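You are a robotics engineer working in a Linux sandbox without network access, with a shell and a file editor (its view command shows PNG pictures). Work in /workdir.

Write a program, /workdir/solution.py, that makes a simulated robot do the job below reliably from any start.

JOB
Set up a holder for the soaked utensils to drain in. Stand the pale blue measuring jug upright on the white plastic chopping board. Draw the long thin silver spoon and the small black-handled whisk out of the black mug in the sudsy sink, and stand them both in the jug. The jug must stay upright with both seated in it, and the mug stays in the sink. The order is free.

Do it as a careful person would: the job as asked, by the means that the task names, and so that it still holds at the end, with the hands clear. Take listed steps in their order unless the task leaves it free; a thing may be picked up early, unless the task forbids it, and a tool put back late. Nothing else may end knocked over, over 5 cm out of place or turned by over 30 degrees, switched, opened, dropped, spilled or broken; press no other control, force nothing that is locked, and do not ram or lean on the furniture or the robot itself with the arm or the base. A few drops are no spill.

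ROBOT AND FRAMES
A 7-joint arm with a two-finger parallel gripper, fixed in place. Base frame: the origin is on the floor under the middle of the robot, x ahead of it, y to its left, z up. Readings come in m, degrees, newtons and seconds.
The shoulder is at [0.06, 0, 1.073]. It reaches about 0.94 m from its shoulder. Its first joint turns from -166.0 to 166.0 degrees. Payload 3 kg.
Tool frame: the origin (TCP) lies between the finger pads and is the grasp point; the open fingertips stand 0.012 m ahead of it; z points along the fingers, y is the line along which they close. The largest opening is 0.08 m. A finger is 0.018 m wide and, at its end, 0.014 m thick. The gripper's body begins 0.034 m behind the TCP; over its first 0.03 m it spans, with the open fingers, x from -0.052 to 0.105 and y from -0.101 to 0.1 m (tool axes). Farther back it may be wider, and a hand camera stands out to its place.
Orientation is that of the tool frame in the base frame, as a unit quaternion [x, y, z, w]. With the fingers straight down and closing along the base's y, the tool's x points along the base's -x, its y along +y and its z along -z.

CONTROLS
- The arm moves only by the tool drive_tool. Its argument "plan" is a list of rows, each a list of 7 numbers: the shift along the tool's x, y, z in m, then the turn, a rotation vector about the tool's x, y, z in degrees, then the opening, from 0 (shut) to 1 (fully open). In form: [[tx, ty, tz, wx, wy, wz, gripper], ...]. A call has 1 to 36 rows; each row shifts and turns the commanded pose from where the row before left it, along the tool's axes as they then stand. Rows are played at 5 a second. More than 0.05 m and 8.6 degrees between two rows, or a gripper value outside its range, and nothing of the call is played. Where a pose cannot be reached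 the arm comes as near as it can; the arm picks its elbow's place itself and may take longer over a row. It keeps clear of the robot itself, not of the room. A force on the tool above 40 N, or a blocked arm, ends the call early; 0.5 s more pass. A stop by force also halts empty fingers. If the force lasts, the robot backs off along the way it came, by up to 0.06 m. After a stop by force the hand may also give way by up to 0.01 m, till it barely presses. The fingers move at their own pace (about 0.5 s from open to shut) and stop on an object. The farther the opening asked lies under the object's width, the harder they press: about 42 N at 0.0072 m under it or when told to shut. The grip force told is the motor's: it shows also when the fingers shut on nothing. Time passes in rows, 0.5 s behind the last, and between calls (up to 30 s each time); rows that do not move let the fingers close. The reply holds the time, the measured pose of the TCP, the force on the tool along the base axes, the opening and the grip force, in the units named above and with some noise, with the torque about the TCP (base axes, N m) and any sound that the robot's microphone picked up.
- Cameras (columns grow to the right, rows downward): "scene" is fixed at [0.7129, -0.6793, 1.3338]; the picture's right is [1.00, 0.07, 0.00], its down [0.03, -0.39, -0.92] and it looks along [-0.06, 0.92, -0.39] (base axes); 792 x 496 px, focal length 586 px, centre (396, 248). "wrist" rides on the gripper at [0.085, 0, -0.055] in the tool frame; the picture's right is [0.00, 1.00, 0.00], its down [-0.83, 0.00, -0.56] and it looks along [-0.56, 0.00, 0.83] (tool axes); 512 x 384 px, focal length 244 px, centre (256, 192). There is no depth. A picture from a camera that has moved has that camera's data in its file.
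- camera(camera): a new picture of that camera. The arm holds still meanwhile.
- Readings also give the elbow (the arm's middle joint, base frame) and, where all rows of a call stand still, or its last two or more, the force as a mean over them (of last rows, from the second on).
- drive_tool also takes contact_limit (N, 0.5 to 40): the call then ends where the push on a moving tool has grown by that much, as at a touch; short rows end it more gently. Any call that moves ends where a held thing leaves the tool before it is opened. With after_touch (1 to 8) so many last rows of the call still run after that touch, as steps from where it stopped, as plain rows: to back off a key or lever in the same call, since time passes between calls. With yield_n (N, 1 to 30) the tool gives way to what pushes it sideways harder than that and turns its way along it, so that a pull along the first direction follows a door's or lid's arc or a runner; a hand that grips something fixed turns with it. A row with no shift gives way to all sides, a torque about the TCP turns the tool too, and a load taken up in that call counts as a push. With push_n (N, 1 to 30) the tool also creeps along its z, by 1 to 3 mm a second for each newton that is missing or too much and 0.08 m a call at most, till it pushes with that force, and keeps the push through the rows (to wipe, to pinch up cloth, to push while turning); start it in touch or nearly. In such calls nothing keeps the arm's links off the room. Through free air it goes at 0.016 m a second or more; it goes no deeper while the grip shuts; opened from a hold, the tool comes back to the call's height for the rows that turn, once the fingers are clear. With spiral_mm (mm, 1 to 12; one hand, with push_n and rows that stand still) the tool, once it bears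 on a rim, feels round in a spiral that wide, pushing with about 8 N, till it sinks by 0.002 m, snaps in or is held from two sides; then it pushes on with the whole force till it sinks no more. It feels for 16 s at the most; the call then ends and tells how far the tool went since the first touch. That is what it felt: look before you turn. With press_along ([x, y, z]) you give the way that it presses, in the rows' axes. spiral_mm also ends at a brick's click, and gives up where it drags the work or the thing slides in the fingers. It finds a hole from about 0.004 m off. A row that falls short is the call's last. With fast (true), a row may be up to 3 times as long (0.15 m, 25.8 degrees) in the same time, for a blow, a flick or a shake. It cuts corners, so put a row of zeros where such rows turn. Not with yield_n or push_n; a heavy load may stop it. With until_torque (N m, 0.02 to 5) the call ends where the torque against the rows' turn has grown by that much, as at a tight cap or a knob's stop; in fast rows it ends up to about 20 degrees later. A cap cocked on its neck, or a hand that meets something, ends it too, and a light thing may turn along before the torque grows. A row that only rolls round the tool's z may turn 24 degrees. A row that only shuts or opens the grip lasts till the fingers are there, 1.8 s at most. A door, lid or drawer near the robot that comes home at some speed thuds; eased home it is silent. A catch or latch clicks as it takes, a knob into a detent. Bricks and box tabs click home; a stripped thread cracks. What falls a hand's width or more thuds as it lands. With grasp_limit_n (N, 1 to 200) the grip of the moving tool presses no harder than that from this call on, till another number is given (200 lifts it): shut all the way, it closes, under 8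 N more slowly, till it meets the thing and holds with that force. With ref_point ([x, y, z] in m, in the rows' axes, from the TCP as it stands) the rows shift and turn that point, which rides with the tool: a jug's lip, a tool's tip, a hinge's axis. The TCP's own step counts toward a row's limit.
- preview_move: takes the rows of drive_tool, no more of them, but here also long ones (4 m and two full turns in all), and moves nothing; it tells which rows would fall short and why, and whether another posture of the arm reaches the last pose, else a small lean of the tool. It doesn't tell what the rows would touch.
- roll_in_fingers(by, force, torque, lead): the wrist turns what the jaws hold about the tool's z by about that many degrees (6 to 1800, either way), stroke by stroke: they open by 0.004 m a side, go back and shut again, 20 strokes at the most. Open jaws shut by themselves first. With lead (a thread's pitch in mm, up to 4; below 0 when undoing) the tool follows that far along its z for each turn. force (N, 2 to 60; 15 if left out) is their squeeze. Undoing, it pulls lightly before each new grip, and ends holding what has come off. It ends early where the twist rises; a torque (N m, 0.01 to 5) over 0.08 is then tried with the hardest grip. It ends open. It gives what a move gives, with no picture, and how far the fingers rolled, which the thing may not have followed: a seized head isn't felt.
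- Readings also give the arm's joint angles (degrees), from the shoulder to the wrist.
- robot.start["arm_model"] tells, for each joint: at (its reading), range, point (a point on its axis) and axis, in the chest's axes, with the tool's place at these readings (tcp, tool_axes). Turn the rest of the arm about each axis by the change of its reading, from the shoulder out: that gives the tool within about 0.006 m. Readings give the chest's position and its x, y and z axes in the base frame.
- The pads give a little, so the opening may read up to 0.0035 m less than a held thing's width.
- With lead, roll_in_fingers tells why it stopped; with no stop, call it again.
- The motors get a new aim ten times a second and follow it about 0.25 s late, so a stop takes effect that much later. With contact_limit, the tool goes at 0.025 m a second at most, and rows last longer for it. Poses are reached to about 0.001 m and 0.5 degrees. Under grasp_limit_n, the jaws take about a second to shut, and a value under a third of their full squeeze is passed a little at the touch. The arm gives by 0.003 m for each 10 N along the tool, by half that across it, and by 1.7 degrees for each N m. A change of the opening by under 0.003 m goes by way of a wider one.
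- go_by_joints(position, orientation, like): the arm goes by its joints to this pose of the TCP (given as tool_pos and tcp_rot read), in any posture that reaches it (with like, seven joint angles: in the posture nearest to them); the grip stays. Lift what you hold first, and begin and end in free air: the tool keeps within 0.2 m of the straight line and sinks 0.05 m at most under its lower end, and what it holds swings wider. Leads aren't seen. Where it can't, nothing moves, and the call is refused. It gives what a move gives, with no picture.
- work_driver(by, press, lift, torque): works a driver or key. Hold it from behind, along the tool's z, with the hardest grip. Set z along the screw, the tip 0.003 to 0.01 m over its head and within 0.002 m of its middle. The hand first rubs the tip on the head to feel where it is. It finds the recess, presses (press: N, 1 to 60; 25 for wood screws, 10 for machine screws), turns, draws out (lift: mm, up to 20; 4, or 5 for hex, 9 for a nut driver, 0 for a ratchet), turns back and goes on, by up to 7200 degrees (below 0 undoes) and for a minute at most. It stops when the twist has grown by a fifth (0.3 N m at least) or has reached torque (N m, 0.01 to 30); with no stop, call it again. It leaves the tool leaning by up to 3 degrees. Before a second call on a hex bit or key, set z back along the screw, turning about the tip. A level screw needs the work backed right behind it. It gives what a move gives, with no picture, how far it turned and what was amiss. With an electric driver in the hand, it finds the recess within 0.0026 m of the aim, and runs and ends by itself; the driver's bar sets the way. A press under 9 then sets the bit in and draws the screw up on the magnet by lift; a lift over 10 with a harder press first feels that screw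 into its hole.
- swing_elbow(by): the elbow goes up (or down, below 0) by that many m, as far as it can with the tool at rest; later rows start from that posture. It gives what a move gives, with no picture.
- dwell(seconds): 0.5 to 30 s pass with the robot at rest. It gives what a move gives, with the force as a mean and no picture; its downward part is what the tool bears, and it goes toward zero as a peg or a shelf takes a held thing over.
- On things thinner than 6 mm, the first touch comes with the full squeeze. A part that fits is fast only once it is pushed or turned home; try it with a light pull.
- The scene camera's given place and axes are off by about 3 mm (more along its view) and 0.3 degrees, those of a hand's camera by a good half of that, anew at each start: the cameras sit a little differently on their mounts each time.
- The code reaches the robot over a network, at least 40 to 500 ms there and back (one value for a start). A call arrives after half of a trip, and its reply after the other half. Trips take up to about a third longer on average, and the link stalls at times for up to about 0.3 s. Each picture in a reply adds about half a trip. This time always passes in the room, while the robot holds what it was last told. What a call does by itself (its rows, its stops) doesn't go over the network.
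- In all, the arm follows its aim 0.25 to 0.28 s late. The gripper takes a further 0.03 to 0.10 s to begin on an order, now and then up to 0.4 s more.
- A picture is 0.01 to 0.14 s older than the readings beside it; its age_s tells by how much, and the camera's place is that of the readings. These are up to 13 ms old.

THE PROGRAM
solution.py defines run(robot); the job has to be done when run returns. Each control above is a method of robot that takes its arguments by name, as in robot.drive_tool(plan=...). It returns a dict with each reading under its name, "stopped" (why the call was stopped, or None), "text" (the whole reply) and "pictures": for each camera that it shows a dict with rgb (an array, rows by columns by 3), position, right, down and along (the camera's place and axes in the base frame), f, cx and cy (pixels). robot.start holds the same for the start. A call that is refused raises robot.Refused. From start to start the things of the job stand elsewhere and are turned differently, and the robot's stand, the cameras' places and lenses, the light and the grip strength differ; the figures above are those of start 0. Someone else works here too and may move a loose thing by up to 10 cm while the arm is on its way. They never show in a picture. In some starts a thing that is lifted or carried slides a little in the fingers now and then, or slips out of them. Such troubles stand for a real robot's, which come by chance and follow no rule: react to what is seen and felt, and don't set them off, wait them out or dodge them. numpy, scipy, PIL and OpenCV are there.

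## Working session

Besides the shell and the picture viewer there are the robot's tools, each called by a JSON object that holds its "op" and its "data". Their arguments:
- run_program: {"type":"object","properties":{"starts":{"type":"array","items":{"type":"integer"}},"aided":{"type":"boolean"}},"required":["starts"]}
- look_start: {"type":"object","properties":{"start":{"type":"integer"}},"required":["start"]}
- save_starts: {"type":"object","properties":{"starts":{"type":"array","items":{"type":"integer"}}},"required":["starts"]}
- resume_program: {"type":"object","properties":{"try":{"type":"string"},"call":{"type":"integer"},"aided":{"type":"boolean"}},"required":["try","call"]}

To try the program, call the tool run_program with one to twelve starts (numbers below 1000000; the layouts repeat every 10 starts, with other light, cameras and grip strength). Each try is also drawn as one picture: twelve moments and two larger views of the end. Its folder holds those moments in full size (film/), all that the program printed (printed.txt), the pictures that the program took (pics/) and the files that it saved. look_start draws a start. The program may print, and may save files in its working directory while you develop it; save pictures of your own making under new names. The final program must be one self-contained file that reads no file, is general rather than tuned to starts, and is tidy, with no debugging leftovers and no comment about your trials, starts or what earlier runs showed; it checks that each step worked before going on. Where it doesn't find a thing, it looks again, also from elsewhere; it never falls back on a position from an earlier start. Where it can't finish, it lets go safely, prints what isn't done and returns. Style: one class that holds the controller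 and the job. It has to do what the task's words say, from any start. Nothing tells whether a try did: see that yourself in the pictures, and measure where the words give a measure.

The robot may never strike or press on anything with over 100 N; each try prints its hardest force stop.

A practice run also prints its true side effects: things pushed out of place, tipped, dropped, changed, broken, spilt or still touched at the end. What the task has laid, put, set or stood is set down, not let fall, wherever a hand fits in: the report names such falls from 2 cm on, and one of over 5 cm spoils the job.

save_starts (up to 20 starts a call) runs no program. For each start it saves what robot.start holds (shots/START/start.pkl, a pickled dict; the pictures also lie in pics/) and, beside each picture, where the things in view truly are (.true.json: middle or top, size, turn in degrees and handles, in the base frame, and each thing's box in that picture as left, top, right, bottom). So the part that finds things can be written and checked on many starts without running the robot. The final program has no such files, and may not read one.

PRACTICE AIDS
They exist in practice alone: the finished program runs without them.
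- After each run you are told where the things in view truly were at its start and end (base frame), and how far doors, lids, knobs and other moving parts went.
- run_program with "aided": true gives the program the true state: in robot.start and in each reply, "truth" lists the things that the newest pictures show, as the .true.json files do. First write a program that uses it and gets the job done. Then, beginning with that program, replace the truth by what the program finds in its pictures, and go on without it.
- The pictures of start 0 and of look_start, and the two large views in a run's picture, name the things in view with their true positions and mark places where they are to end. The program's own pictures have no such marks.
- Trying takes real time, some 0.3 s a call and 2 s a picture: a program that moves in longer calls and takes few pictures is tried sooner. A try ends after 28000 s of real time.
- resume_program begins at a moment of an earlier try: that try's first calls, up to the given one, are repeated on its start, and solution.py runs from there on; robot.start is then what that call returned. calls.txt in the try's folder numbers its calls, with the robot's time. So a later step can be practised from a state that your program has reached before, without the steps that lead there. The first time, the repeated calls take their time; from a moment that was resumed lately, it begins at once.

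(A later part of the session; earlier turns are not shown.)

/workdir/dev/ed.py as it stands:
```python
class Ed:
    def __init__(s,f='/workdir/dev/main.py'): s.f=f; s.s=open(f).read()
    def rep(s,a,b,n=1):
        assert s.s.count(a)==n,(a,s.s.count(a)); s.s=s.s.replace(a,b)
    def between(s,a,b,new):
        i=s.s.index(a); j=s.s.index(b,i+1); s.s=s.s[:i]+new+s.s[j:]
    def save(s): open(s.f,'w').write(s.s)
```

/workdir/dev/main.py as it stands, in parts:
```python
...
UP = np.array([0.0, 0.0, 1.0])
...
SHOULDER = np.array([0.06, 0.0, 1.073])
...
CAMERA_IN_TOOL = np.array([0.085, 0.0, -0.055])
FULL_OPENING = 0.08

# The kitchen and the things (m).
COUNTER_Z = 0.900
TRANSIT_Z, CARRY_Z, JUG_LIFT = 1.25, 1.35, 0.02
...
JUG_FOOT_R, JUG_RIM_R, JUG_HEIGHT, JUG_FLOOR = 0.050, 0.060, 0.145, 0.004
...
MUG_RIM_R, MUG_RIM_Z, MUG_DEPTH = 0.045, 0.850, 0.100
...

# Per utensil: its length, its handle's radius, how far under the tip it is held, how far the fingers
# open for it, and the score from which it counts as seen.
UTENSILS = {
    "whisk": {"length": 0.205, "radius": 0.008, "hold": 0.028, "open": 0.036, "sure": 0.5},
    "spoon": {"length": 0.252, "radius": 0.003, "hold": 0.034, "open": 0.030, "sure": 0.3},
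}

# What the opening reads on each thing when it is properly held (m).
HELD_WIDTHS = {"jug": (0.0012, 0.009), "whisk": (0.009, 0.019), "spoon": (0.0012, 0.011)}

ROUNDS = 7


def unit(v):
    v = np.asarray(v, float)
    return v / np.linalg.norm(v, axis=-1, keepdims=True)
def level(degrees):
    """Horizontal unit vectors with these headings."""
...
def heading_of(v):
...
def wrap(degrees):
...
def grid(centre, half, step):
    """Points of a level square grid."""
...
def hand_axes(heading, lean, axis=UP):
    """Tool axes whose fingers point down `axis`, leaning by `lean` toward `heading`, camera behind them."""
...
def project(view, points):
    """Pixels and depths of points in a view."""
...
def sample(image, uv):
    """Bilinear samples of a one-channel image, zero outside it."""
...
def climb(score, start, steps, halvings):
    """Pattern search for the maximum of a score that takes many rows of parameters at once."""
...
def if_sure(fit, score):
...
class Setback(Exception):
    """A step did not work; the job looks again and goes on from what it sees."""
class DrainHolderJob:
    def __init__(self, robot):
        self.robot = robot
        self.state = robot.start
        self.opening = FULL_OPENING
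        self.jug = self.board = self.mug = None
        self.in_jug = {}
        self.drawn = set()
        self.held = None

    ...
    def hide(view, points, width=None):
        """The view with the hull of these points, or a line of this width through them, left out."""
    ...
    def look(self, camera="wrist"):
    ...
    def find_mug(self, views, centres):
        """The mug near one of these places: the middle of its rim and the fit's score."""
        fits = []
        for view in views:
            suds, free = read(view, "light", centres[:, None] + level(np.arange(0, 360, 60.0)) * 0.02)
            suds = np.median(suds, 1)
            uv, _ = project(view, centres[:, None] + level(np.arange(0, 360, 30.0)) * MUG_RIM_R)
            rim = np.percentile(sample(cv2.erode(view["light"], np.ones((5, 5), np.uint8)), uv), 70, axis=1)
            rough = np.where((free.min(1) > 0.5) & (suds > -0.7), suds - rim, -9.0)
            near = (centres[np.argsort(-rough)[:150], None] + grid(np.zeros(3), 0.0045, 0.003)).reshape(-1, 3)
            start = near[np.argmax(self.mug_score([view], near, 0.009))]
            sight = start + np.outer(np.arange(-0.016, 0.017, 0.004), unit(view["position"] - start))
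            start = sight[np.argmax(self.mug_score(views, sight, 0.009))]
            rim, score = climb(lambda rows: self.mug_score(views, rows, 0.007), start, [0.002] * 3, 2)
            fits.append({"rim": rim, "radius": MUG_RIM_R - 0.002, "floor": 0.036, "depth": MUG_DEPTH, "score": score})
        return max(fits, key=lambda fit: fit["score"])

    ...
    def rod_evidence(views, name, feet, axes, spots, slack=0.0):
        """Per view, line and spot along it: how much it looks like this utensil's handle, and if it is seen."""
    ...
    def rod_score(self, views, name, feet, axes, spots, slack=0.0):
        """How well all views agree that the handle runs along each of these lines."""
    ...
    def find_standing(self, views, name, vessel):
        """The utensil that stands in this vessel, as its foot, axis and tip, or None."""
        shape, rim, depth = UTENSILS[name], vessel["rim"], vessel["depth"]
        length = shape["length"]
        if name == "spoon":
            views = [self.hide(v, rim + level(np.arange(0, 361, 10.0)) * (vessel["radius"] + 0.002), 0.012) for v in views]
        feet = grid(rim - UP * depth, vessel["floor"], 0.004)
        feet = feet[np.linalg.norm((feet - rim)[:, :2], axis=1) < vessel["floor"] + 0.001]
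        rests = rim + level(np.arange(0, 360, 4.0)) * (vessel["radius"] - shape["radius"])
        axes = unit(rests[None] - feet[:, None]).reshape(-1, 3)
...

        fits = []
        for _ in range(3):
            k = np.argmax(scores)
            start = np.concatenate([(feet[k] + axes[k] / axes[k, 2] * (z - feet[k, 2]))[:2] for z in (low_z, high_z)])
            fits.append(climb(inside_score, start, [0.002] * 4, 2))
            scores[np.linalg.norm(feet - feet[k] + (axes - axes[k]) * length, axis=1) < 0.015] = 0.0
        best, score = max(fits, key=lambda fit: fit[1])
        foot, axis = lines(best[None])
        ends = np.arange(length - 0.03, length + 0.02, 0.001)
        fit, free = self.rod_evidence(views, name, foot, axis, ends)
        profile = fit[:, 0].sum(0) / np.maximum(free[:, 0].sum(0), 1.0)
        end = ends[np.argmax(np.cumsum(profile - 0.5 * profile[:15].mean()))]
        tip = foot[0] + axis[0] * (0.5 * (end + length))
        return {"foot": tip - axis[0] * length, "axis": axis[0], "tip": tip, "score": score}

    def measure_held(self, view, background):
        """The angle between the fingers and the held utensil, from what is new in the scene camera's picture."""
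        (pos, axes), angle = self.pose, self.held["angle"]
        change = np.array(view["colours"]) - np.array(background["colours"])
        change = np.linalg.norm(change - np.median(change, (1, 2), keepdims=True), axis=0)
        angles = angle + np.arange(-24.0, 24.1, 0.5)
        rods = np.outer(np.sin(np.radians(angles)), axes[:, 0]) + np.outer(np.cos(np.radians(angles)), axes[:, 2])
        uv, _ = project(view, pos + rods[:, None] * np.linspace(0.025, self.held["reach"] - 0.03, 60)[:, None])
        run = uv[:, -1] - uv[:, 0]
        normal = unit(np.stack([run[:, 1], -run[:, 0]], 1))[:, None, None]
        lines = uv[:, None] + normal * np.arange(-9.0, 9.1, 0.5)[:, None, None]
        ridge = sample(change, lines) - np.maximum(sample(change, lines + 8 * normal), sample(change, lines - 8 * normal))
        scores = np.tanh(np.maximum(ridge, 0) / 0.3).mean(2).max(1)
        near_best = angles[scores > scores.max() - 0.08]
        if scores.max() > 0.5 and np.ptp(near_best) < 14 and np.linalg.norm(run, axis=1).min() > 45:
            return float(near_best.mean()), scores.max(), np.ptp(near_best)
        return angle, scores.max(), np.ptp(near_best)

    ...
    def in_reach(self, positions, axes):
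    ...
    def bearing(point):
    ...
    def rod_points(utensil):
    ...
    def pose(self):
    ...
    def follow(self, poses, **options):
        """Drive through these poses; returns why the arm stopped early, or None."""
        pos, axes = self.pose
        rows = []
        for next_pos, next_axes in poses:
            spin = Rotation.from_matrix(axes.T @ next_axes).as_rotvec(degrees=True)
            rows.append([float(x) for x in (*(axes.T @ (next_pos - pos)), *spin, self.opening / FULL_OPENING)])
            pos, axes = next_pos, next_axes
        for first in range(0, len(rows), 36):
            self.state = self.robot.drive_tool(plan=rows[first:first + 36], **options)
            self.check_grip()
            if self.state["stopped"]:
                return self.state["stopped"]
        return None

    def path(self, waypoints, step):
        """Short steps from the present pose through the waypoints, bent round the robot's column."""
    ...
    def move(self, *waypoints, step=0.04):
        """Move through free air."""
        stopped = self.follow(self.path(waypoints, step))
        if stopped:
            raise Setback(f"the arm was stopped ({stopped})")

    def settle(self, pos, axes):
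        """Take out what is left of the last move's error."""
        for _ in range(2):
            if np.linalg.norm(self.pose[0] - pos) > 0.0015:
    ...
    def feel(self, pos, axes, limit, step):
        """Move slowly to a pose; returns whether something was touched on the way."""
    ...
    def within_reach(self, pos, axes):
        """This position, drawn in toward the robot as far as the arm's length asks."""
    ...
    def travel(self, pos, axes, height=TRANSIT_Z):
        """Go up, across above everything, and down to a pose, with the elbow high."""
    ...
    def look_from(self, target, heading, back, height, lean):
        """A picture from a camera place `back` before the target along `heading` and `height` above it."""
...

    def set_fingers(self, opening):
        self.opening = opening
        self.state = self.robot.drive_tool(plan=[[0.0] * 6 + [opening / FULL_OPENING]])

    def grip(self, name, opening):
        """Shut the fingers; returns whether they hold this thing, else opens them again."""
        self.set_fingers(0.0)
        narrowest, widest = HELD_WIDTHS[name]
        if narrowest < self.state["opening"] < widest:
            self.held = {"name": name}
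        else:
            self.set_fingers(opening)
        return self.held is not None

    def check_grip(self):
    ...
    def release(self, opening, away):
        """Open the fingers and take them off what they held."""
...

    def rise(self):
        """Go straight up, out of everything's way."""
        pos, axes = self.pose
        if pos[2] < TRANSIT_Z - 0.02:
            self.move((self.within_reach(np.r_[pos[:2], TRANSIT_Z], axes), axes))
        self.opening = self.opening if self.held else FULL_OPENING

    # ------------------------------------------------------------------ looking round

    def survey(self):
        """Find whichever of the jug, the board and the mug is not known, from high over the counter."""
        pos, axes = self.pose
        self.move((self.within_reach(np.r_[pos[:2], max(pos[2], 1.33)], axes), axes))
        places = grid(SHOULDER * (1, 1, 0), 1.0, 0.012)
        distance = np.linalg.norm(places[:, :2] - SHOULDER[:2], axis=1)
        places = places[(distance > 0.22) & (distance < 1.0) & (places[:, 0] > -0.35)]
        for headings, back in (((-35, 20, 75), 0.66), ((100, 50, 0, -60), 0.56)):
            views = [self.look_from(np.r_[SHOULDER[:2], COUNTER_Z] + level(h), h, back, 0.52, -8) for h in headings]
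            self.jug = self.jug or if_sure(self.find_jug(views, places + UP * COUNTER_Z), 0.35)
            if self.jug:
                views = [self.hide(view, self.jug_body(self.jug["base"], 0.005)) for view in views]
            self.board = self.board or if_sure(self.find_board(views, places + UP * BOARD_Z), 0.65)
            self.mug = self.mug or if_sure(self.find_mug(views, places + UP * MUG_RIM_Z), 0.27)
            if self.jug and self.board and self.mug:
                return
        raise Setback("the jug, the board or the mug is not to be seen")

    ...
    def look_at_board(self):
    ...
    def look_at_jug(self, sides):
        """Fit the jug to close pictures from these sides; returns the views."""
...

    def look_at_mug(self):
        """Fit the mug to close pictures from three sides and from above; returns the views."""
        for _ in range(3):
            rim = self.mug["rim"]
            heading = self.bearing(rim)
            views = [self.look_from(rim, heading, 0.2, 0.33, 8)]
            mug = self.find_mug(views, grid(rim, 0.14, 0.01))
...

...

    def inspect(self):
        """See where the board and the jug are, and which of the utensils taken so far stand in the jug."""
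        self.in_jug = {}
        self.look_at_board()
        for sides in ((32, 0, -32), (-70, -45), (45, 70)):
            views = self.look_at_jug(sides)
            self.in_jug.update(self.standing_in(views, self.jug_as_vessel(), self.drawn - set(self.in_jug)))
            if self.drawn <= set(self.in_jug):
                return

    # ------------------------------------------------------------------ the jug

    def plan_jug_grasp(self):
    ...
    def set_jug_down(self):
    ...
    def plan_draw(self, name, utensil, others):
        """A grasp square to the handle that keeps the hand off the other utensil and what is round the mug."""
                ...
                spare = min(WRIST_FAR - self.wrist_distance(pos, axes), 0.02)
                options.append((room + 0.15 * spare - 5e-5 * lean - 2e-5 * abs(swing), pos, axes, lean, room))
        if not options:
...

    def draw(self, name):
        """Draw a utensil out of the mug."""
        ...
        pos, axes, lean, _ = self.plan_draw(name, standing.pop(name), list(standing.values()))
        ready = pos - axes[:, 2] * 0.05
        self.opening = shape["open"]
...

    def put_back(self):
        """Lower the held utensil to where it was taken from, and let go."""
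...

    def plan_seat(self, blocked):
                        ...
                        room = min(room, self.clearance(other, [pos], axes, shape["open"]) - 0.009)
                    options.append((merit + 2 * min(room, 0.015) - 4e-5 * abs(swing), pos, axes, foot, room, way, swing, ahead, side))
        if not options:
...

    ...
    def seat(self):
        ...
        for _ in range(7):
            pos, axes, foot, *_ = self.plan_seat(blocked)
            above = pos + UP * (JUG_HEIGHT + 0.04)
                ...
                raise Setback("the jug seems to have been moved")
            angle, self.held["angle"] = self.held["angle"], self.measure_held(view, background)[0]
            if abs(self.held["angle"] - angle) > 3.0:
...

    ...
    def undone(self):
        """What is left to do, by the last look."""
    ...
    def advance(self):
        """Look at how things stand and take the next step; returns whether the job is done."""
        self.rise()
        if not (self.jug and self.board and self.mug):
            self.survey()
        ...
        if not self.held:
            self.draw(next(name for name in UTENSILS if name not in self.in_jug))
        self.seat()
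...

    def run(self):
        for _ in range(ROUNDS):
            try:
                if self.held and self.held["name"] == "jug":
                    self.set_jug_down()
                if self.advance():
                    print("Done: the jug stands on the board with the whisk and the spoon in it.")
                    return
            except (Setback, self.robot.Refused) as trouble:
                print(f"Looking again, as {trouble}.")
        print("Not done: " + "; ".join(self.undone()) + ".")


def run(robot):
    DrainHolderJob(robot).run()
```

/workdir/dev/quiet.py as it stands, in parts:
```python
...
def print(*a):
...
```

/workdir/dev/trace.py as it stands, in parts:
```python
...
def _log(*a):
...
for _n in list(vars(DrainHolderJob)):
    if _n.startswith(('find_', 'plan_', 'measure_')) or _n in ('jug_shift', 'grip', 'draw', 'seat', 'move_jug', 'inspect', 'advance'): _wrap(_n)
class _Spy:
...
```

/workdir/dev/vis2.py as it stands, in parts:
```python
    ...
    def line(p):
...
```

View /tmp/m.png

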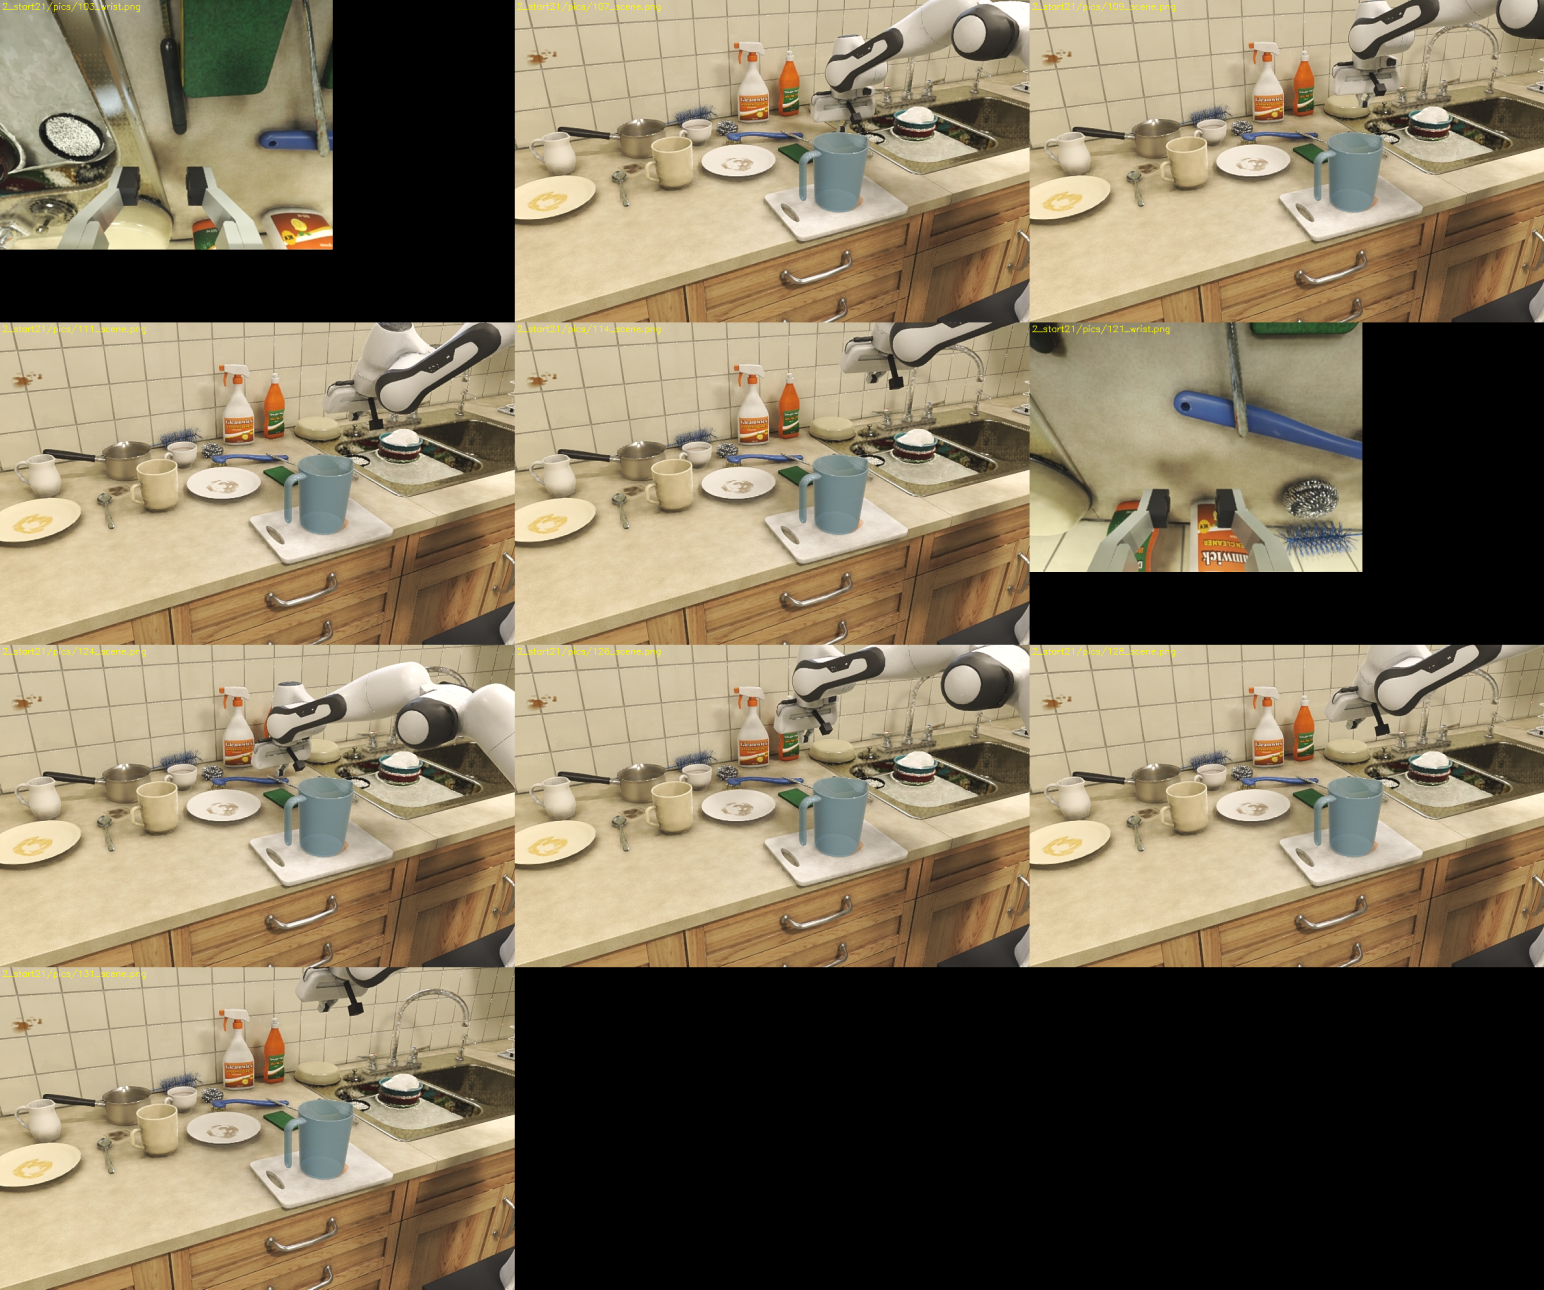

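```bash
cd /workdir/dev && python3 - <<'E'
from ed import Ed
e=Ed()
e.between("# Per utensil: its length","# What the opening reads",'''# Per utensil: its length, its handle's radius, how far under the tip it is held, how far the fingers
# open for it, and its outline as strokes (from, to, width, weight) counted from its foot.
UTENSILS = {
    "whisk": {"length": 0.205, "radius": 0.008, "hold": 0.028, "open": 0.036,
              "outline": ((0.014, 0.045, 0.026, 0.5), (0.060, 0.110, 0.005, 1.0), (0.115, 0.198, 0.015, 1.0))},
    "spoon": {"length": 0.252, "radius": 0.003, "hold": 0.034, "open": 0.030,
              "outline": ((0.012, 0.033, 0.023, 1.0), (0.040, 0.250, 0.006, 1.0))},
}
SHORTEST_REACH = 0.160

# The scores from which a utensil counts as seen.
SURE_IN_MUG = {"whisk": 0.5, "spoon": 0.42}
SURE_IN_JUG = {"whisk": 0.5, "spoon": 0.28}

''')
e.rep('''fits.append({"rim": rim, "radius": MUG_RIM_R - 0.002, "floor": 0.036, "depth": MUG_DEPTH, "score": score})''',
'''fits.append({"rim": rim, "score": score})''')
e.rep('''"""The utensil that stands in this vessel, as its foot, axis and tip, or None."""''','''"""The utensil that stands in this vessel: its foot, axis and tip, and the fit's score."""''')
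e.between('''        foot, axis = lines(best[None])
''','''    def measure_held''','''        return self.fit_tip(views, name, *lines(best[None]), score)

    def fit_tip(self, views, name, feet, axes, score):
        """The utensil on this one line, slid along it toward where its handle is seen to end."""
        length, axis = UTENSILS[name]["length"], axes[0]
        ends = np.arange(length - 0.03, length + 0.02, 0.001)
        fit, free = self.rod_evidence(views, name, feet, axes, ends)
        profile = fit[:, 0].sum(0) / np.maximum(free[:, 0].sum(0), 1.0)
        end = ends[np.argmax(np.cumsum(profile - 0.5 * profile[:15].mean()))]
        tip = feet[0] + axis * 0.5 * (end + length)
        return {"foot": tip - axis * length, "axis": axis, "tip": tip, "score": score}

    @staticmethod
    def find_fallen(view, before, name, middle):
        """Where this utensil's outline is new on the counter round `middle`: its foot, its axis and the match."""
        cell, length = 0.002, UTENSILS[name]["length"]
        places = grid(np.r_[middle[:2], COUNTER_Z + 0.008], 0.42, cell)
        places = places.reshape(int(np.sqrt(len(places))), -1, 3)
        (new, a), (old, b) = ((np.array([sample(c, uv) for c in v["colours"]]), sample(v["free"], uv))
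                              for v, uv in ((v, project(v, places)[0]) for v in (view, before)))
        seen = a * b > 0.9
        old += np.median((new - old)[:, seen], 1)[:, None, None]
        near = np.ones((3, 3), np.uint8)
        change = np.array([np.maximum(n - cv2.dilate(o, near), cv2.erode(o, near) - n) for n, o in zip(new, old)])
        change = np.tanh(np.maximum(change.mean(0) - 0.02, 0) / 0.15).astype(np.float32) * seen
        half, fits = int((length / 2 + 0.02) / cell), []
        for axis in level(np.arange(0, 360, 2.0)):
            outline = np.zeros((2 * half + 1,) * 2, np.float32)
            for *ends, width, weight in UTENSILS[name]["outline"]:
                a, b = (tuple(np.rint(half + axis[:2] * (s - length / 2) / cell).astype(int).tolist()) for s in ends)
                cv2.line(outline, a, b, weight, round(width / cell) - 1)
            halo = cv2.GaussianBlur(outline, (0, 0), 6.0)
            match = cv2.filter2D(change, -1, (outline - halo) / (outline * (outline - halo)).sum())
            best = np.unravel_index(np.argmax(match), match.shape)
            fits.append({"foot": places[best] - axis * length / 2, "axis": axis, "score": float(match[best])})
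        return max(fits, key=lambda fit: fit["score"])

    def find_lying(self, views, name, rough):
        """The utensil that lies about there, fitted sideways and in height."""
        length, side = UTENSILS[name]["length"], np.cross(UP, rough["axis"])
        spots = np.linspace(0.122, length - 0.012, 24)

        def lines(rows):
            low, high = (rough["foot"] + rough["axis"] * s + side * rows[:, k:k + 1] + UP * rows[:, k + 1:k + 2]
                         for k, s in ((0, 0.11), (2, length)))
            return low - unit(high - low) * 0.11, unit(high - low)

        sideways, upward = np.arange(-0.012, 0.0121, 0.003), np.arange(-0.006, 0.05, 0.008)
        rows = np.stack(np.meshgrid(sideways, upward, sideways, upward), -1).reshape(-1, 4)
        start = rows[np.argmax(self.rod_score(views, name, *lines(rows), spots, 0.001))]
        best, score = climb(lambda rows: self.rod_score(views, name, *lines(rows), spots), start, [0.002] * 4, 2)
        return self.fit_tip(views, name, *lines(best[None]), score)

''')
e.rep('''            return float(near_best.mean()), scores.max(), np.ptp(near_best)
        return angle, scores.max(), np.ptp(near_best)''','''            return float(near_best.mean())
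        return angle''')
e.rep('''self.measure_held(view, background)[0]''','''self.measure_held(view, background)''')
e.rep('''        if stopped:
            raise Setback(f"the arm was stopped ({stopped})")

    def settle''','''        if stopped:
            raise Setback(f"the arm was stopped ({stopped})")
        if np.linalg.norm(self.pose[0] - waypoints[-1][0]) > 0.03:
            raise Setback("the arm did not get there")

    def settle''')
e.between('''    def rise(self):''','''    # ------------------------------------------------------------------ looking round''','''    def rise(self):
        """Go straight up, out of everything's way."""
        pos, axes = self.pose
        if pos[2] < TRANSIT_Z - 0.02:
            self.follow(self.path([(self.within_reach(np.r_[pos[:2], TRANSIT_Z], axes), axes)], 0.04))
        self.opening = self.opening if self.held else FULL_OPENING

    def straighten(self):
        """Go by the joints to a high pose with the elbow up, from which every move begins well."""
        heading = float(np.clip(self.bearing(self.pose[0]), -50, 70))
        self.state = self.robot.go_by_joints(
            position=(SHOULDER + level(heading) * 0.42 + UP * 0.29).tolist(),
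            orientation=Rotation.from_matrix(hand_axes(heading, 0)).as_quat().tolist(), like=[heading, -15, 0, 90, 0, 105, 0])
        self.check_grip()

''')
e.rep('''        pos, axes = self.pose
        self.move((self.within_reach(np.r_[pos[:2], max(pos[2], 1.33)], axes), axes))
        places = grid(SHOULDER''','''        places = grid(SHOULDER''')
e.between('''    def look_at_mug(self):''','''    def inspect''','''    def look_at_mug(self, sides):
        """Fit the mug to close pictures from above and from these sides; returns the views."""
        for _ in range(3):
            rim = self.mug["rim"]
            heading = self.bearing(rim)
            views = [self.look_from(rim, heading, 0.2, 0.33, 8)]
            mug = self.find_mug(views, grid(rim, 0.14, 0.01))
            rim = np.r_[mug["rim"][:2], rim[2]]
            if mug["score"] < 0.4:
                break
            views += [self.look_from(rim, heading + side, 0.15, 0.205, 28) for side in sides]
            self.mug = self.find_mug(views, grid(rim, 0.03, 0.01))
            if self.mug["score"] > 0.5:
                return views
        self.mug = None
        raise Setback("the mug is not where it was")

    def look_over_counter(self, middle):
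        return self.look_from(middle, self.bearing(middle), 0.10, 0.50, -12)

    def mug_as_vessel(self):
        return {"rim": self.mug["rim"], "radius": MUG_RIM_R - 0.002, "floor": MUG_RIM_R - 0.009,
                "depth": MUG_DEPTH, "sure": SURE_IN_MUG}

    def jug_as_vessel(self):
        return {"rim": self.jug["base"] + UP * JUG_HEIGHT, "radius": JUG_RIM_R - 0.002, "floor": JUG_FOOT_R - 0.006,
                "depth": JUG_HEIGHT - JUG_FLOOR, "sure": SURE_IN_JUG}

    def standing_in(self, views, vessel, names):
        """Those of these utensils that are seen to stand in the vessel."""
        found = {}
        for name in (name for name in UTENSILS if name in names):
            utensil = self.find_standing(views, name, vessel)
            if utensil["score"] > vessel["sure"][name]:
                found[name] = utensil
                views = [self.hide(view, self.rod_points(utensil)[10:], 0.019) for view in views]
        return found

''')
e.between('''    def inspect(self):''','''    # ------------------------------------------------------------------ the jug''','''    def inspect(self):
        """See where the board and the jug are, and which of the utensils taken so far stand in the jug."""
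        self.in_jug = {}
        self.look_at_board()
        expected = self.drawn - self.lost - ({self.held["name"]} if self.held else set())
        for sides in ((32, 0, -32), (-70, -45), (45, 70)):
            views = self.look_at_jug(sides)
            self.in_jug = {**self.standing_in(views, self.jug_as_vessel(), expected), **self.in_jug}
            if expected <= set(self.in_jug):
                return

''')
e.rep("axes, lean, room))","axes, lean))")
e.between('''    def draw(self, name):''','''        ready = pos - axes''','''    def draw(self, name, utensil, others):
        """Draw a utensil out of the mug."""
        shape = UTENSILS[name]
        pos, axes, lean = self.plan_draw(name, utensil, others)
''')
e.rep('''    def put_back(self):''','''    def plan_pick(self, name, utensil):
        """A grasp from above on a lying utensil, as near its tip as the arm reaches, and away from spots that failed."""
        heading = heading_of(utensil["axis"])
        heading += 180.0 * (abs(wrap(heading - self.bearing(utensil["tip"]))) > 90)
        options = []
        for reach in np.arange(0.06, UTENSILS[name]["length"] - 0.015, 0.005):
            pos = utensil["foot"] + utensil["axis"] * reach
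            pos[2] = max(pos[2] + 0.002, COUNTER_Z + 0.011)
            for lean in (0, 6, 12):
                axes = hand_axes(heading, lean)
                if self.in_reach([pos, pos + UP * 0.07], axes):
                    merit = sum(min(np.linalg.norm(pos - spot), 0.03) for spot in self.failed_picks)
                    merit += 0.035 * (reach >= SHORTEST_REACH) + 0.1 * reach - 3e-4 * lean
                    options.append((merit, pos, axes, reach))
        if not options:
            raise Setback(f"the {name} lies out of reach")
        return max(options, key=lambda option: option[0])[1:]

    def pick_up(self, name, utensil):
        """Take up a lying utensil, held so lightly that it swings upright about its foot."""
        pos, axes, reach = self.plan_pick(name, utensil)
        self.opening = 2 * UTENSILS[name]["radius"] + 0.016
        self.travel(pos + UP * 0.07, axes)
        self.settle(pos + UP * 0.07, axes)
        self.feel(pos, axes, 3.0, 0.004)
        if self.pose[0][2] > pos[2] + 0.007 or not self.grip(name, self.opening, LIGHT_GRIP):
            self.failed_picks.append(pos)
            raise Setback(f"the fingers did not get round the {name}")
        pos, foot, flat = self.pose[0], utensil["foot"], level(heading_of(utensil["axis"]))
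        self.held.update(angle=35.0, reach=reach, source=self.pose)
        if reach < SHORTEST_REACH:
            self.held["source"] = (pos - level(self.bearing(pos)) * 0.08, axes)
            self.move((pos + UP * 0.004, axes), (self.held["source"][0] + UP * 0.004, axes), step=0.008)
            self.release(UTENSILS[name]["open"], UP * 0.05)
            raise Setback(f"the {name} had to be drawn nearer")
        heading = heading_of(-axes[:, 0])
        arc = np.radians(np.arange(np.degrees(np.arcsin(utensil["axis"][2])) + 4, 90, 4))
        self.follow([(foot + (flat * np.cos(a) + UP * np.sin(a)) * reach, axes) for a in arc])
        self.look("scene")
        self.move((foot + UP * (reach + 0.02), hand_axes(heading, 35)), step=0.005)
        self.look("scene")
        self.set_fingers(0.0)
        self.move((self.pose[0] + UP * 0.1, self.pose[1]))
        self.look("scene")

    def fetch(self, name):
        """Take a utensil from the mug, or from the counter if it has fallen there."""
        middle = np.r_[(self.mug["rim"] + self.jug["base"])[:2] / 2, COUNTER_Z]
        if name not in self.drawn:
            self.before[name] = (middle, self.look_over_counter(middle))
        else:
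            middle, before = self.before[name]
            rough = if_sure(self.find_fallen(self.look_over_counter(middle), before, name, middle), 0.1)
            if rough:
                spot = rough["foot"] + rough["axis"] * 0.6 * UTENSILS[name]["length"]
                views = [self.look_from(spot + np.cross(UP, rough["axis"]) * side, self.bearing(spot), 0.08, 0.27, -8)
                         for side in (0.08, 0.0, -0.08)]
                utensil = if_sure(self.find_lying(views, name, rough), SURE_IN_JUG[name])
                if utensil:
                    return self.pick_up(name, utensil)
        for sides in ((42, 0, -42), (-22, 22)):
            standing = self.standing_in(self.look_at_mug(sides), self.mug_as_vessel(), set(UTENSILS) - set(self.in_jug))
            if name in standing:
                return self.draw(name, standing.pop(name), list(standing.values()))
        self.misses[name] += 1
        raise Setback(f"the {name} is not to be seen")

    def put_back(self):''')
e.rep('''        self.drawn = set()
''','''        self.drawn, self.lost = set(), set()
        self.misses = dict.fromkeys(UTENSILS, 0)
        self.before, self.failed_picks = {}, []
''')
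e.between('''    def set_fingers(self, opening):''','''        narrowest, widest''','''    def set_fingers(self, opening, force=FIRM_GRIP):
        self.opening = opening
        self.state = self.robot.drive_tool(plan=[[0.0] * 6 + [opening / FULL_OPENING]], grasp_limit_n=force)

    def grip(self, name, opening, force=FIRM_GRIP):
        """Shut the fingers; returns whether they hold this thing, else opens them again."""
        self.set_fingers(0.0, force)
''')
e.rep('''FULL_OPENING = 0.08
''','''FULL_OPENING = 0.08
FIRM_GRIP, LIGHT_GRIP = 200, 1
''')
e.rep(", foot, room, way, swing, ahead, side))",", foot))")
e.rep("pos, axes, foot, *_ = self.plan_seat","pos, axes, foot = self.plan_seat")
e.rep('''            self.draw(next(name for name in UTENSILS if name not in self.in_jug))''','''            self.fetch(min((name for name in UTENSILS if name not in self.in_jug), key=self.misses.get))''')
e.between('''    def run(self):''','''def run(robot)''','''    def run(self):
        afresh = True
        for _ in range(ROUNDS):
            try:
                if self.held and self.held["name"] == "jug":
                    self.set_jug_down()
                self.rise()
                if afresh:
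                    self.straighten()
                afresh = False
                if self.advance():
                    print("Done: the jug stands on the board with the whisk and the spoon in it.")
                    return
            except (Setback, self.robot.Refused) as trouble:
                print(f"Looking again, as {trouble}.")
                afresh = True
        print("Not done: " + "; ".join(self.undone()) + ".")


''')
e.rep('''        self.rise()
        if not (self.jug''','''        if not (self.jug''')
e.save()
E
cat > drop.py <<'E'

# ---- development: open the fingers once per utensil somewhere on the way
import random as _rd
_carry = DrainHolderJob.carry
_dropped = set()
def _c(self, above, axes):
    name = self.held["name"]
    if name in _dropped: return _carry(self, above, axes)
    _dropped.add(name)
    rnd = _rd.Random(int(self.robot.start['pictures']['scene']['rgb'].sum()) + len(_dropped))
    f = self.follow
    def follow(poses, **o):
        del self.follow
        k = int(len(poses) * rnd.uniform(0.45, 0.8))
        f(poses[:k]); self.held = None; self.opening = 0.05
        f(poses[k:k + 3]); _log('DROP', name, np.round(poses[k][0], 3), k, len(poses))
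        raise Setback(f"the {name} was dropped for a test")
    self.follow = follow
    _carry(self, above, axes)
DrainHolderJob.carry = _c
ROUNDS = 12
E
sed -i "s/'jug_shift', 'grip', 'draw',/'jug_shift', 'grip', 'draw', 'pick_up',/" trace.py; cat main.py trace.py drop.py > ../solution.py; python3 -m pyflakes main.py 2>&1 | head
```

```text
python3.13: No module named pyflakes
```

{"op": "run_program", "data": {"starts": [21,23]}}

```text
start 21: the program crashed; ended at 135 s after 81 calls; force stops 0; side effects: whisk was dropped, not set down; picture: runs/013_start21/film.png
truly, at the start (base frame, m): measuring jug middle [0.411, 0.747, 0.972], turned 121.0 degrees; plastic board middle [0.416, 0.314, 0.905], turned 88.0 degrees; long spoon middle [0.857, -0.096, 0.87], turned -158.0 degrees; small whisk middle [0.813, -0.129, 0.845], turned 84.0 degrees; sponge middle [0.68, 0.135, 0.916]; scouring pad middle [0.695, 0.255, 0.905]
truly, at the end (base frame, m): measuring jug middle [0.414, 0.323, 0.983], turned 94.0 degrees; plastic board middle [0.416, 0.314, 0.905], turned 88.0 degrees; long spoon middle [0.857, -0.096, 0.87], turned -158.0 degrees; small whisk middle [0.685, 0.078, 0.909], turned 166.0 degrees; sponge middle [0.682, 0.135, 0.916]
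truly, parts that move: top kitchen drawer slides from 0 (shut) to 475 (open) mm: 0 at the start, 0 to 0 on the way, 0 at the end; hot tap turns from 0 (shut) to 80 (open) degrees: 0 at the start, 0 to 0 on the way, 0 at the end; tap spout turns from -50 (shut) to 50 (open) degrees: 50 at the start, 50 to 50 on the way, 50 at the end; cold tap turns from 0 (shut) to 80 (open) degrees: 0 at the start, 0 to 0 on the way, 0 at the end; spray bottle trigger turns from 0 (shut) to 20 (open) degrees: -0 at the start, -0 to -0 on the way, -0 at the end
Looking again, as the whisk was dropped for a test.
Traceback (most recent call last):
  File "solution.py", line 1079, in run
    DrainHolderJob(_Spy(robot)).run()
    ~~~~~~~~~~~~~~~~~~~~~~~~~~~~~~~^^
  File "solution.py", line 1026, in run
    if self.advance():
       ~~~~~~~~~~~~^^
  File "solution.py", line 1058, in g
    try: r = f(self, *a, **k)
             ~^^^^^^^^^^^^^^^
  File "solution.py", line 1012, in advance
    self.fetch(min((name for name in UTENSILS if name not in self.in_jug), key=self.misses.get))
    ~~~~~~~~~~^^^^^^^^^^^^^^^^^^^^^^^^^^^^^^^^^^^^^^^^^^^^^^^^^^^^^^^^^^^^^^^^^^^^^^^^^^^^^^^^^^
  File "solution.py", line 903, in fetch
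    rough = if_sure(self.find_fallen(self.look_over_counter(middle), before, name, middle), 0.1)
                    ~~~~~~~~~~~~~~~~^^^^^^^^^^^^^^^^^^^^^^^^^^^^^^^^^^^^^^^^^^^^^^^^^^^^^^
  File "solution.py", line 1058, in g
    try: r = f(self, *a, **k)
             ~^^^^^^^^^^^^^^^
TypeError: DrainHolderJob.find_fallen() takes 4 positional arguments but 5 were given

start 23: the program ran to its end; ended at 465 s after 311 calls; force stops 0; side effects: whisk was dropped, not set down; picture: runs/013_start23/film.png
truly, at the start (base frame, m): measuring jug middle [0.392, 0.8, 0.972], turned 142.0 degrees; plastic board middle [0.43, 0.44, 0.905], turned -90.0 degrees; long spoon middle [0.807, 0.154, 0.87], turned -158.0 degrees; small whisk middle [0.763, 0.121, 0.845], turned 84.0 degrees; sponge middle [0.63, 0.385, 0.916]
truly, at the end (base frame, m): measuring jug middle [0.419, 0.453, 0.983], turned 132.0 degrees; plastic board middle [0.43, 0.44, 0.905], turned -90.0 degrees; long spoon middle [0.807, 0.154, 0.87], turned -158.0 degrees; small whisk middle [0.713, 0.286, 0.91], turned 156.0 degrees; sponge middle [0.63, 0.385, 0.916]; scouring pad middle [0.645, 0.505, 0.905]
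truly, parts that move: top kitchen drawer slides from 0 (shut) to 475 (open) mm: 0 at the start, 0 to 0 on the way, 0 at the end; second kitchen drawer slides from 0 (shut) to 475 (open) mm: 0 at the start, 0 to 0 on the way, 0 at the end; hot tap turns from 0 (shut) to 80 (open) degrees: 0 at the start, 0 to 0 on the way, 0 at the end; tap spout turns from -50 (shut) to 50 (open) degrees: 50 at the start, 50 to 50 on the way, 50 at the end; cold tap turns from 0 (shut) to 80 (open) degrees: 0 at the start, 0 to 0 on the way, 0 at the end
Looking again, as the jug has been moved.
Looking again, as the whisk was dropped for a test.
Looking again, as the jug is not standing where it was.
Looking again, as the jug is not standing where it was.
Looking again, as the jug is not standing where it was.
Looking again, as the jug is not standing where it was.
Looking again, as the jug is not standing where it was.
Looking again, as the jug is not standing where it was.
Looking again, as the jug is not standing where it was.
Looking again, as the jug is not standing where it was.
Looking again, as the jug is not standing where it was.
Not done: the jug is not standing on the board; the whisk is not standing in the jug; the spoon is not standing in the jug.
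```

```bash
cd /workdir && grep -n -A42 DROP runs/013_start23/log.txt | cut -c1-200 | grep -v camera; grep find_jug runs/013_start23/log.txt | head -24; ls runs/013_start23/pics/*.png | tail -6 > /tmp/l.txt; python3 dev/mont.py /tmp/m.png 3 1.0 $(ls runs/013_start23/pics/*.png | sed -n '29,40p')
```

```text
119:DROP whisk [0.589 0.313 1.264] 14 23
120-  seat RAISED Setback('the whisk was dropped for a test')
121-  advance RAISED Setback('the whisk was dropped for a test')
122-81 go_by_joints 0 {'position': [0.4054049844560138, 0.23894643063444332, 1.363], 'orientation': [-0.29799931196785817, 0.954566084703769, 0.0, 0.0], 'like': [34.67495343974791, -15, 0, 90, 0, 105,
123-82 drive_tool 6  t 133.0 [0.4213, 0.4306, 1.2617] F [0.0, 0.4, 0.4] T [-0.01, 0.04, 0.02] o 0.0796 0.1 q [41, 10, 10, 76, -1, 104, 1]  
125-  find_board -> {top=[0.432, 0.444, 0.911] heading=90 score=0.8882} [0.5s]
126-84 drive_tool 7  t 135.9 [0.4166, 0.3511, 1.238] F [-0.2, 0.5, 0.4] T [0.01, 0.03, 0.02] o 0.0796 0.0 q [37, -18, 3, 116, 11, 71, -44]  
128-86 drive_tool 6  t 138.2 [0.3682, 0.3722, 1.2386] F [-0.5, 0.6, 0.1] T [-0.04, 0.0, 0.0] o 0.0796 0.0 q [34, -23, 14, 121, 7, 67, -5]  
130-88 drive_tool 6  t 140.4 [0.3389, 0.4149, 1.2372] F [0.1, 0.6, 1.2] T [0.02, -0.01, -0.01] o 0.0796 0.0 q [28, -20, 26, 117, 1, 70, 35]  
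131-89 swing_elbow 0 {'by': 0.3} t 141.5 [0.3388, 0.4149, 1.2374] F [-0.3, -0.5, 0.3] T [-0.03, 0.0, 0.0] o 0.0796 0.1 q [28, -20, 26, 117, 1, 70, 35]  
133-  find_jug -> {base=[0.429, 0.4445, 0.911] handle=132 score=0.5357} [0.3s]
134-  find_jug -> {base=[0.43, 0.4445, 0.911] handle=128 score=0.5642} [0.1s]
135-  find_standing whisk -> {foot=[0.43, 0.4493, 0.9127] axis=[0.1832, -0.2973, 0.937] tip=[0.4675, 0.3884, 1.1047] score=0.09325} [0.4s]
136-91 drive_tool 7  t 144.8 [0.341, 0.4765, 1.2378] F [0.4, 0.0, -0.7] T [0.01, 0.04, 0.02] o 0.0796 0.1 q [23, -3, 40, 98, -12, 83, 84]  
137-92 swing_elbow 0 {'by': 0.3} t 145.8 [0.341, 0.4764, 1.2379] F [-1.0, 0.0, 1.0] T [0.01, 0.03, -0.04] o 0.0796 0.0 q [23, -3, 40, 98, -12, 83, 84]  
139-94 drive_tool 4  t 147.5 [0.3363, 0.4356, 1.2381] F [-0.4, -0.3, 0.7] T [0.02, 0.02, -0.02] o 0.0796 0.0 q [25, -16, 32, 112, -2, 73, 52]  
140-95 swing_elbow 0 {'by': 0.3} t 148.5 [0.3365, 0.4355, 1.2381] F [0.3, -0.4, -0.4] T [-0.01, -0.01, 0.01] o 0.0796 0.0 q [25, -16, 32, 111, -3, 73, 52]  
142-  find_jug -> {base=[0.431, 0.4445, 0.911] handle=128 score=0.5221} [0.2s]
143-  find_jug -> {base=[0.4305, 0.445, 0.911] handle=128 score=0.5586} [0.1s]
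144-  find_standing whisk -> {foot=[0.489, 0.4525, 0.9033] axis=[-0.0944, -0.2058, 0.974] tip=[0.4697, 0.4104, 1.103] score=0.07776} [0.2s]
145-97 drive_tool 16  t 153.3 [0.4383, 0.3512, 1.2388] F [0.7, 0.1, -0.3] T [0.03, -0.01, -0.02] o 0.0796 0.1 q [33, -13, 5, 111, 13, 75, -60]  
147-99 drive_tool 4  t 155.1 [0.4779, 0.3631, 1.239] F [-0.4, 0.1, -0.1] T [0.01, -0.01, -0.02] o 0.0796 0.1 q [34, -2, 2, 98, 14, 84, -85]  
149-  find_jug -> {base=[0.428, 0.443, 0.911] handle=128 score=0.5171} [0.2s]
150-  find_jug -> {base=[0.428, 0.4425, 0.911] handle=92 score=0} [0.1s]
151-  inspect RAISED Setback('the jug is not standing where it was')
152-  advance RAISED Setback('the jug is not standing where it was')
153-101 go_by_joints 0 {'position': [0.37704372419199267, 0.2754691941950527, 1.363], 'orientation': [-0.350095694074538, 0.9367139397865645, 0.0, 0.0], 'like': [40.9863366036176, -15, 0, 90, 0, 105, 
154-102 drive_tool 14  t 162.8 [0.4013, -0.2389, 1.3543] F [0.4, 0.3, 0.1] T [-0.04, 0.01, 0.04] o 0.0796 0.1 q [6, -17, -32, 90, -8, 113, 8]  
155-103 swing_elbow 0 {'by': 0.3} t 163.7 [0.4014, -0.2392, 1.3542] F [-0.3, 0.9, -0.1] T [-0.01, 0.02, 0.02] o 0.0796 0.1 q [6, -17, -32, 90, -8, 113, 8]  
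157-105 drive_tool 11  t 166.8 [0.4506, 0.1429, 1.3544] F [0.3, 0.4, 0.6] T [0.06, 0.0, 0.0] o 0.0796 0.2 q [26, -14, -4, 90, -1, 112, 1]  
159-107 drive_tool 10  t 169.8 [0.1653, 0.3982, 1.3518] F [0.1, -0.1, -0.3] T [-0.04, 0.05, 0.01] o 0.0796 0.0 q [50, -16, 20, 91, 4, 112, -5]  
161-  find_jug -> {base=[0.435, 0.448, 0.9] handle=128 score=0.3903} [0.5s]
  find_jug -> {base=[0.404, 0.7945, 0.9] handle=28 score=0.8434} [0.4s]
  find_jug -> {base=[0.4035, 0.793, 0.9] handle=144 score=0.7447} [0.3s]
  find_jug -> {base=[0.4045, 0.794, 0.9] handle=144 score=0.8283} [0.1s]
  find_jug -> {base=[0.481, 0.8395, 0.9] handle=256 score=0.07738} [0.1s]
  find_jug -> {base=[0.431, 0.746, 0.9] handle=140 score=0.7228} [0.3s]
  find_jug -> {base=[0.4315, 0.7465, 0.9] handle=140 score=0.8176} [0.1s]
  find_jug -> {base=[0.431, 0.746, 0.9] handle=144 score=0.7287} [0.3s]
  find_jug -> {base=[0.4315, 0.7465, 0.9] handle=140 score=0.8042} [0.1s]
  find_jug -> {base=[0.4335, 0.7455, 0.9] handle=144 score=0.3922} [0.1s]
  find_jug -> {base=[0.431, 0.7445, 0.9] handle=52 score=0.4314} [0.1s]
  find_jug -> {base=[0.4285, 0.4445, 0.911] handle=132 score=0.5341} [0.3s]
  find_jug -> {base=[0.43, 0.4445, 0.911] handle=128 score=0.5531} [0.1s]
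  find_jug -> {base=[0.429, 0.4445, 0.911] handle=132 score=0.5357} [0.3s]
  find_jug -> {base=[0.43, 0.4445, 0.911] handle=128 score=0.5642} [0.1s]
  find_jug -> {base=[0.431, 0.4445, 0.911] handle=128 score=0.5221} [0.2s]
  find_jug -> {base=[0.4305, 0.445, 0.911] handle=128 score=0.5586} [0.1s]
  find_jug -> {base=[0.428, 0.443, 0.911] handle=128 score=0.5171} [0.2s]
  find_jug -> {base=[0.428, 0.4425, 0.911] handle=92 score=0} [0.1s]
  find_jug -> {base=[0.435, 0.448, 0.9] handle=128 score=0.3903} [0.5s]
  find_jug -> {base=[0.4285, 0.4445, 0.911] handle=132 score=0.5302} [0.3s]
  find_jug -> {base=[0.43, 0.4445, 0.911] handle=128 score=0.5495} [0.1s]
  find_jug -> {base=[0.431, 0.4445, 0.911] handle=128 score=0.5248} [0.2s]
  find_jug -> {base=[0.4305, 0.4445, 0.911] handle=128 score=0.562} [0.1s]
  find_jug -> {base=[0.428, 0.443, 0.911] handle=132 score=0.5104} [0.2s]
```

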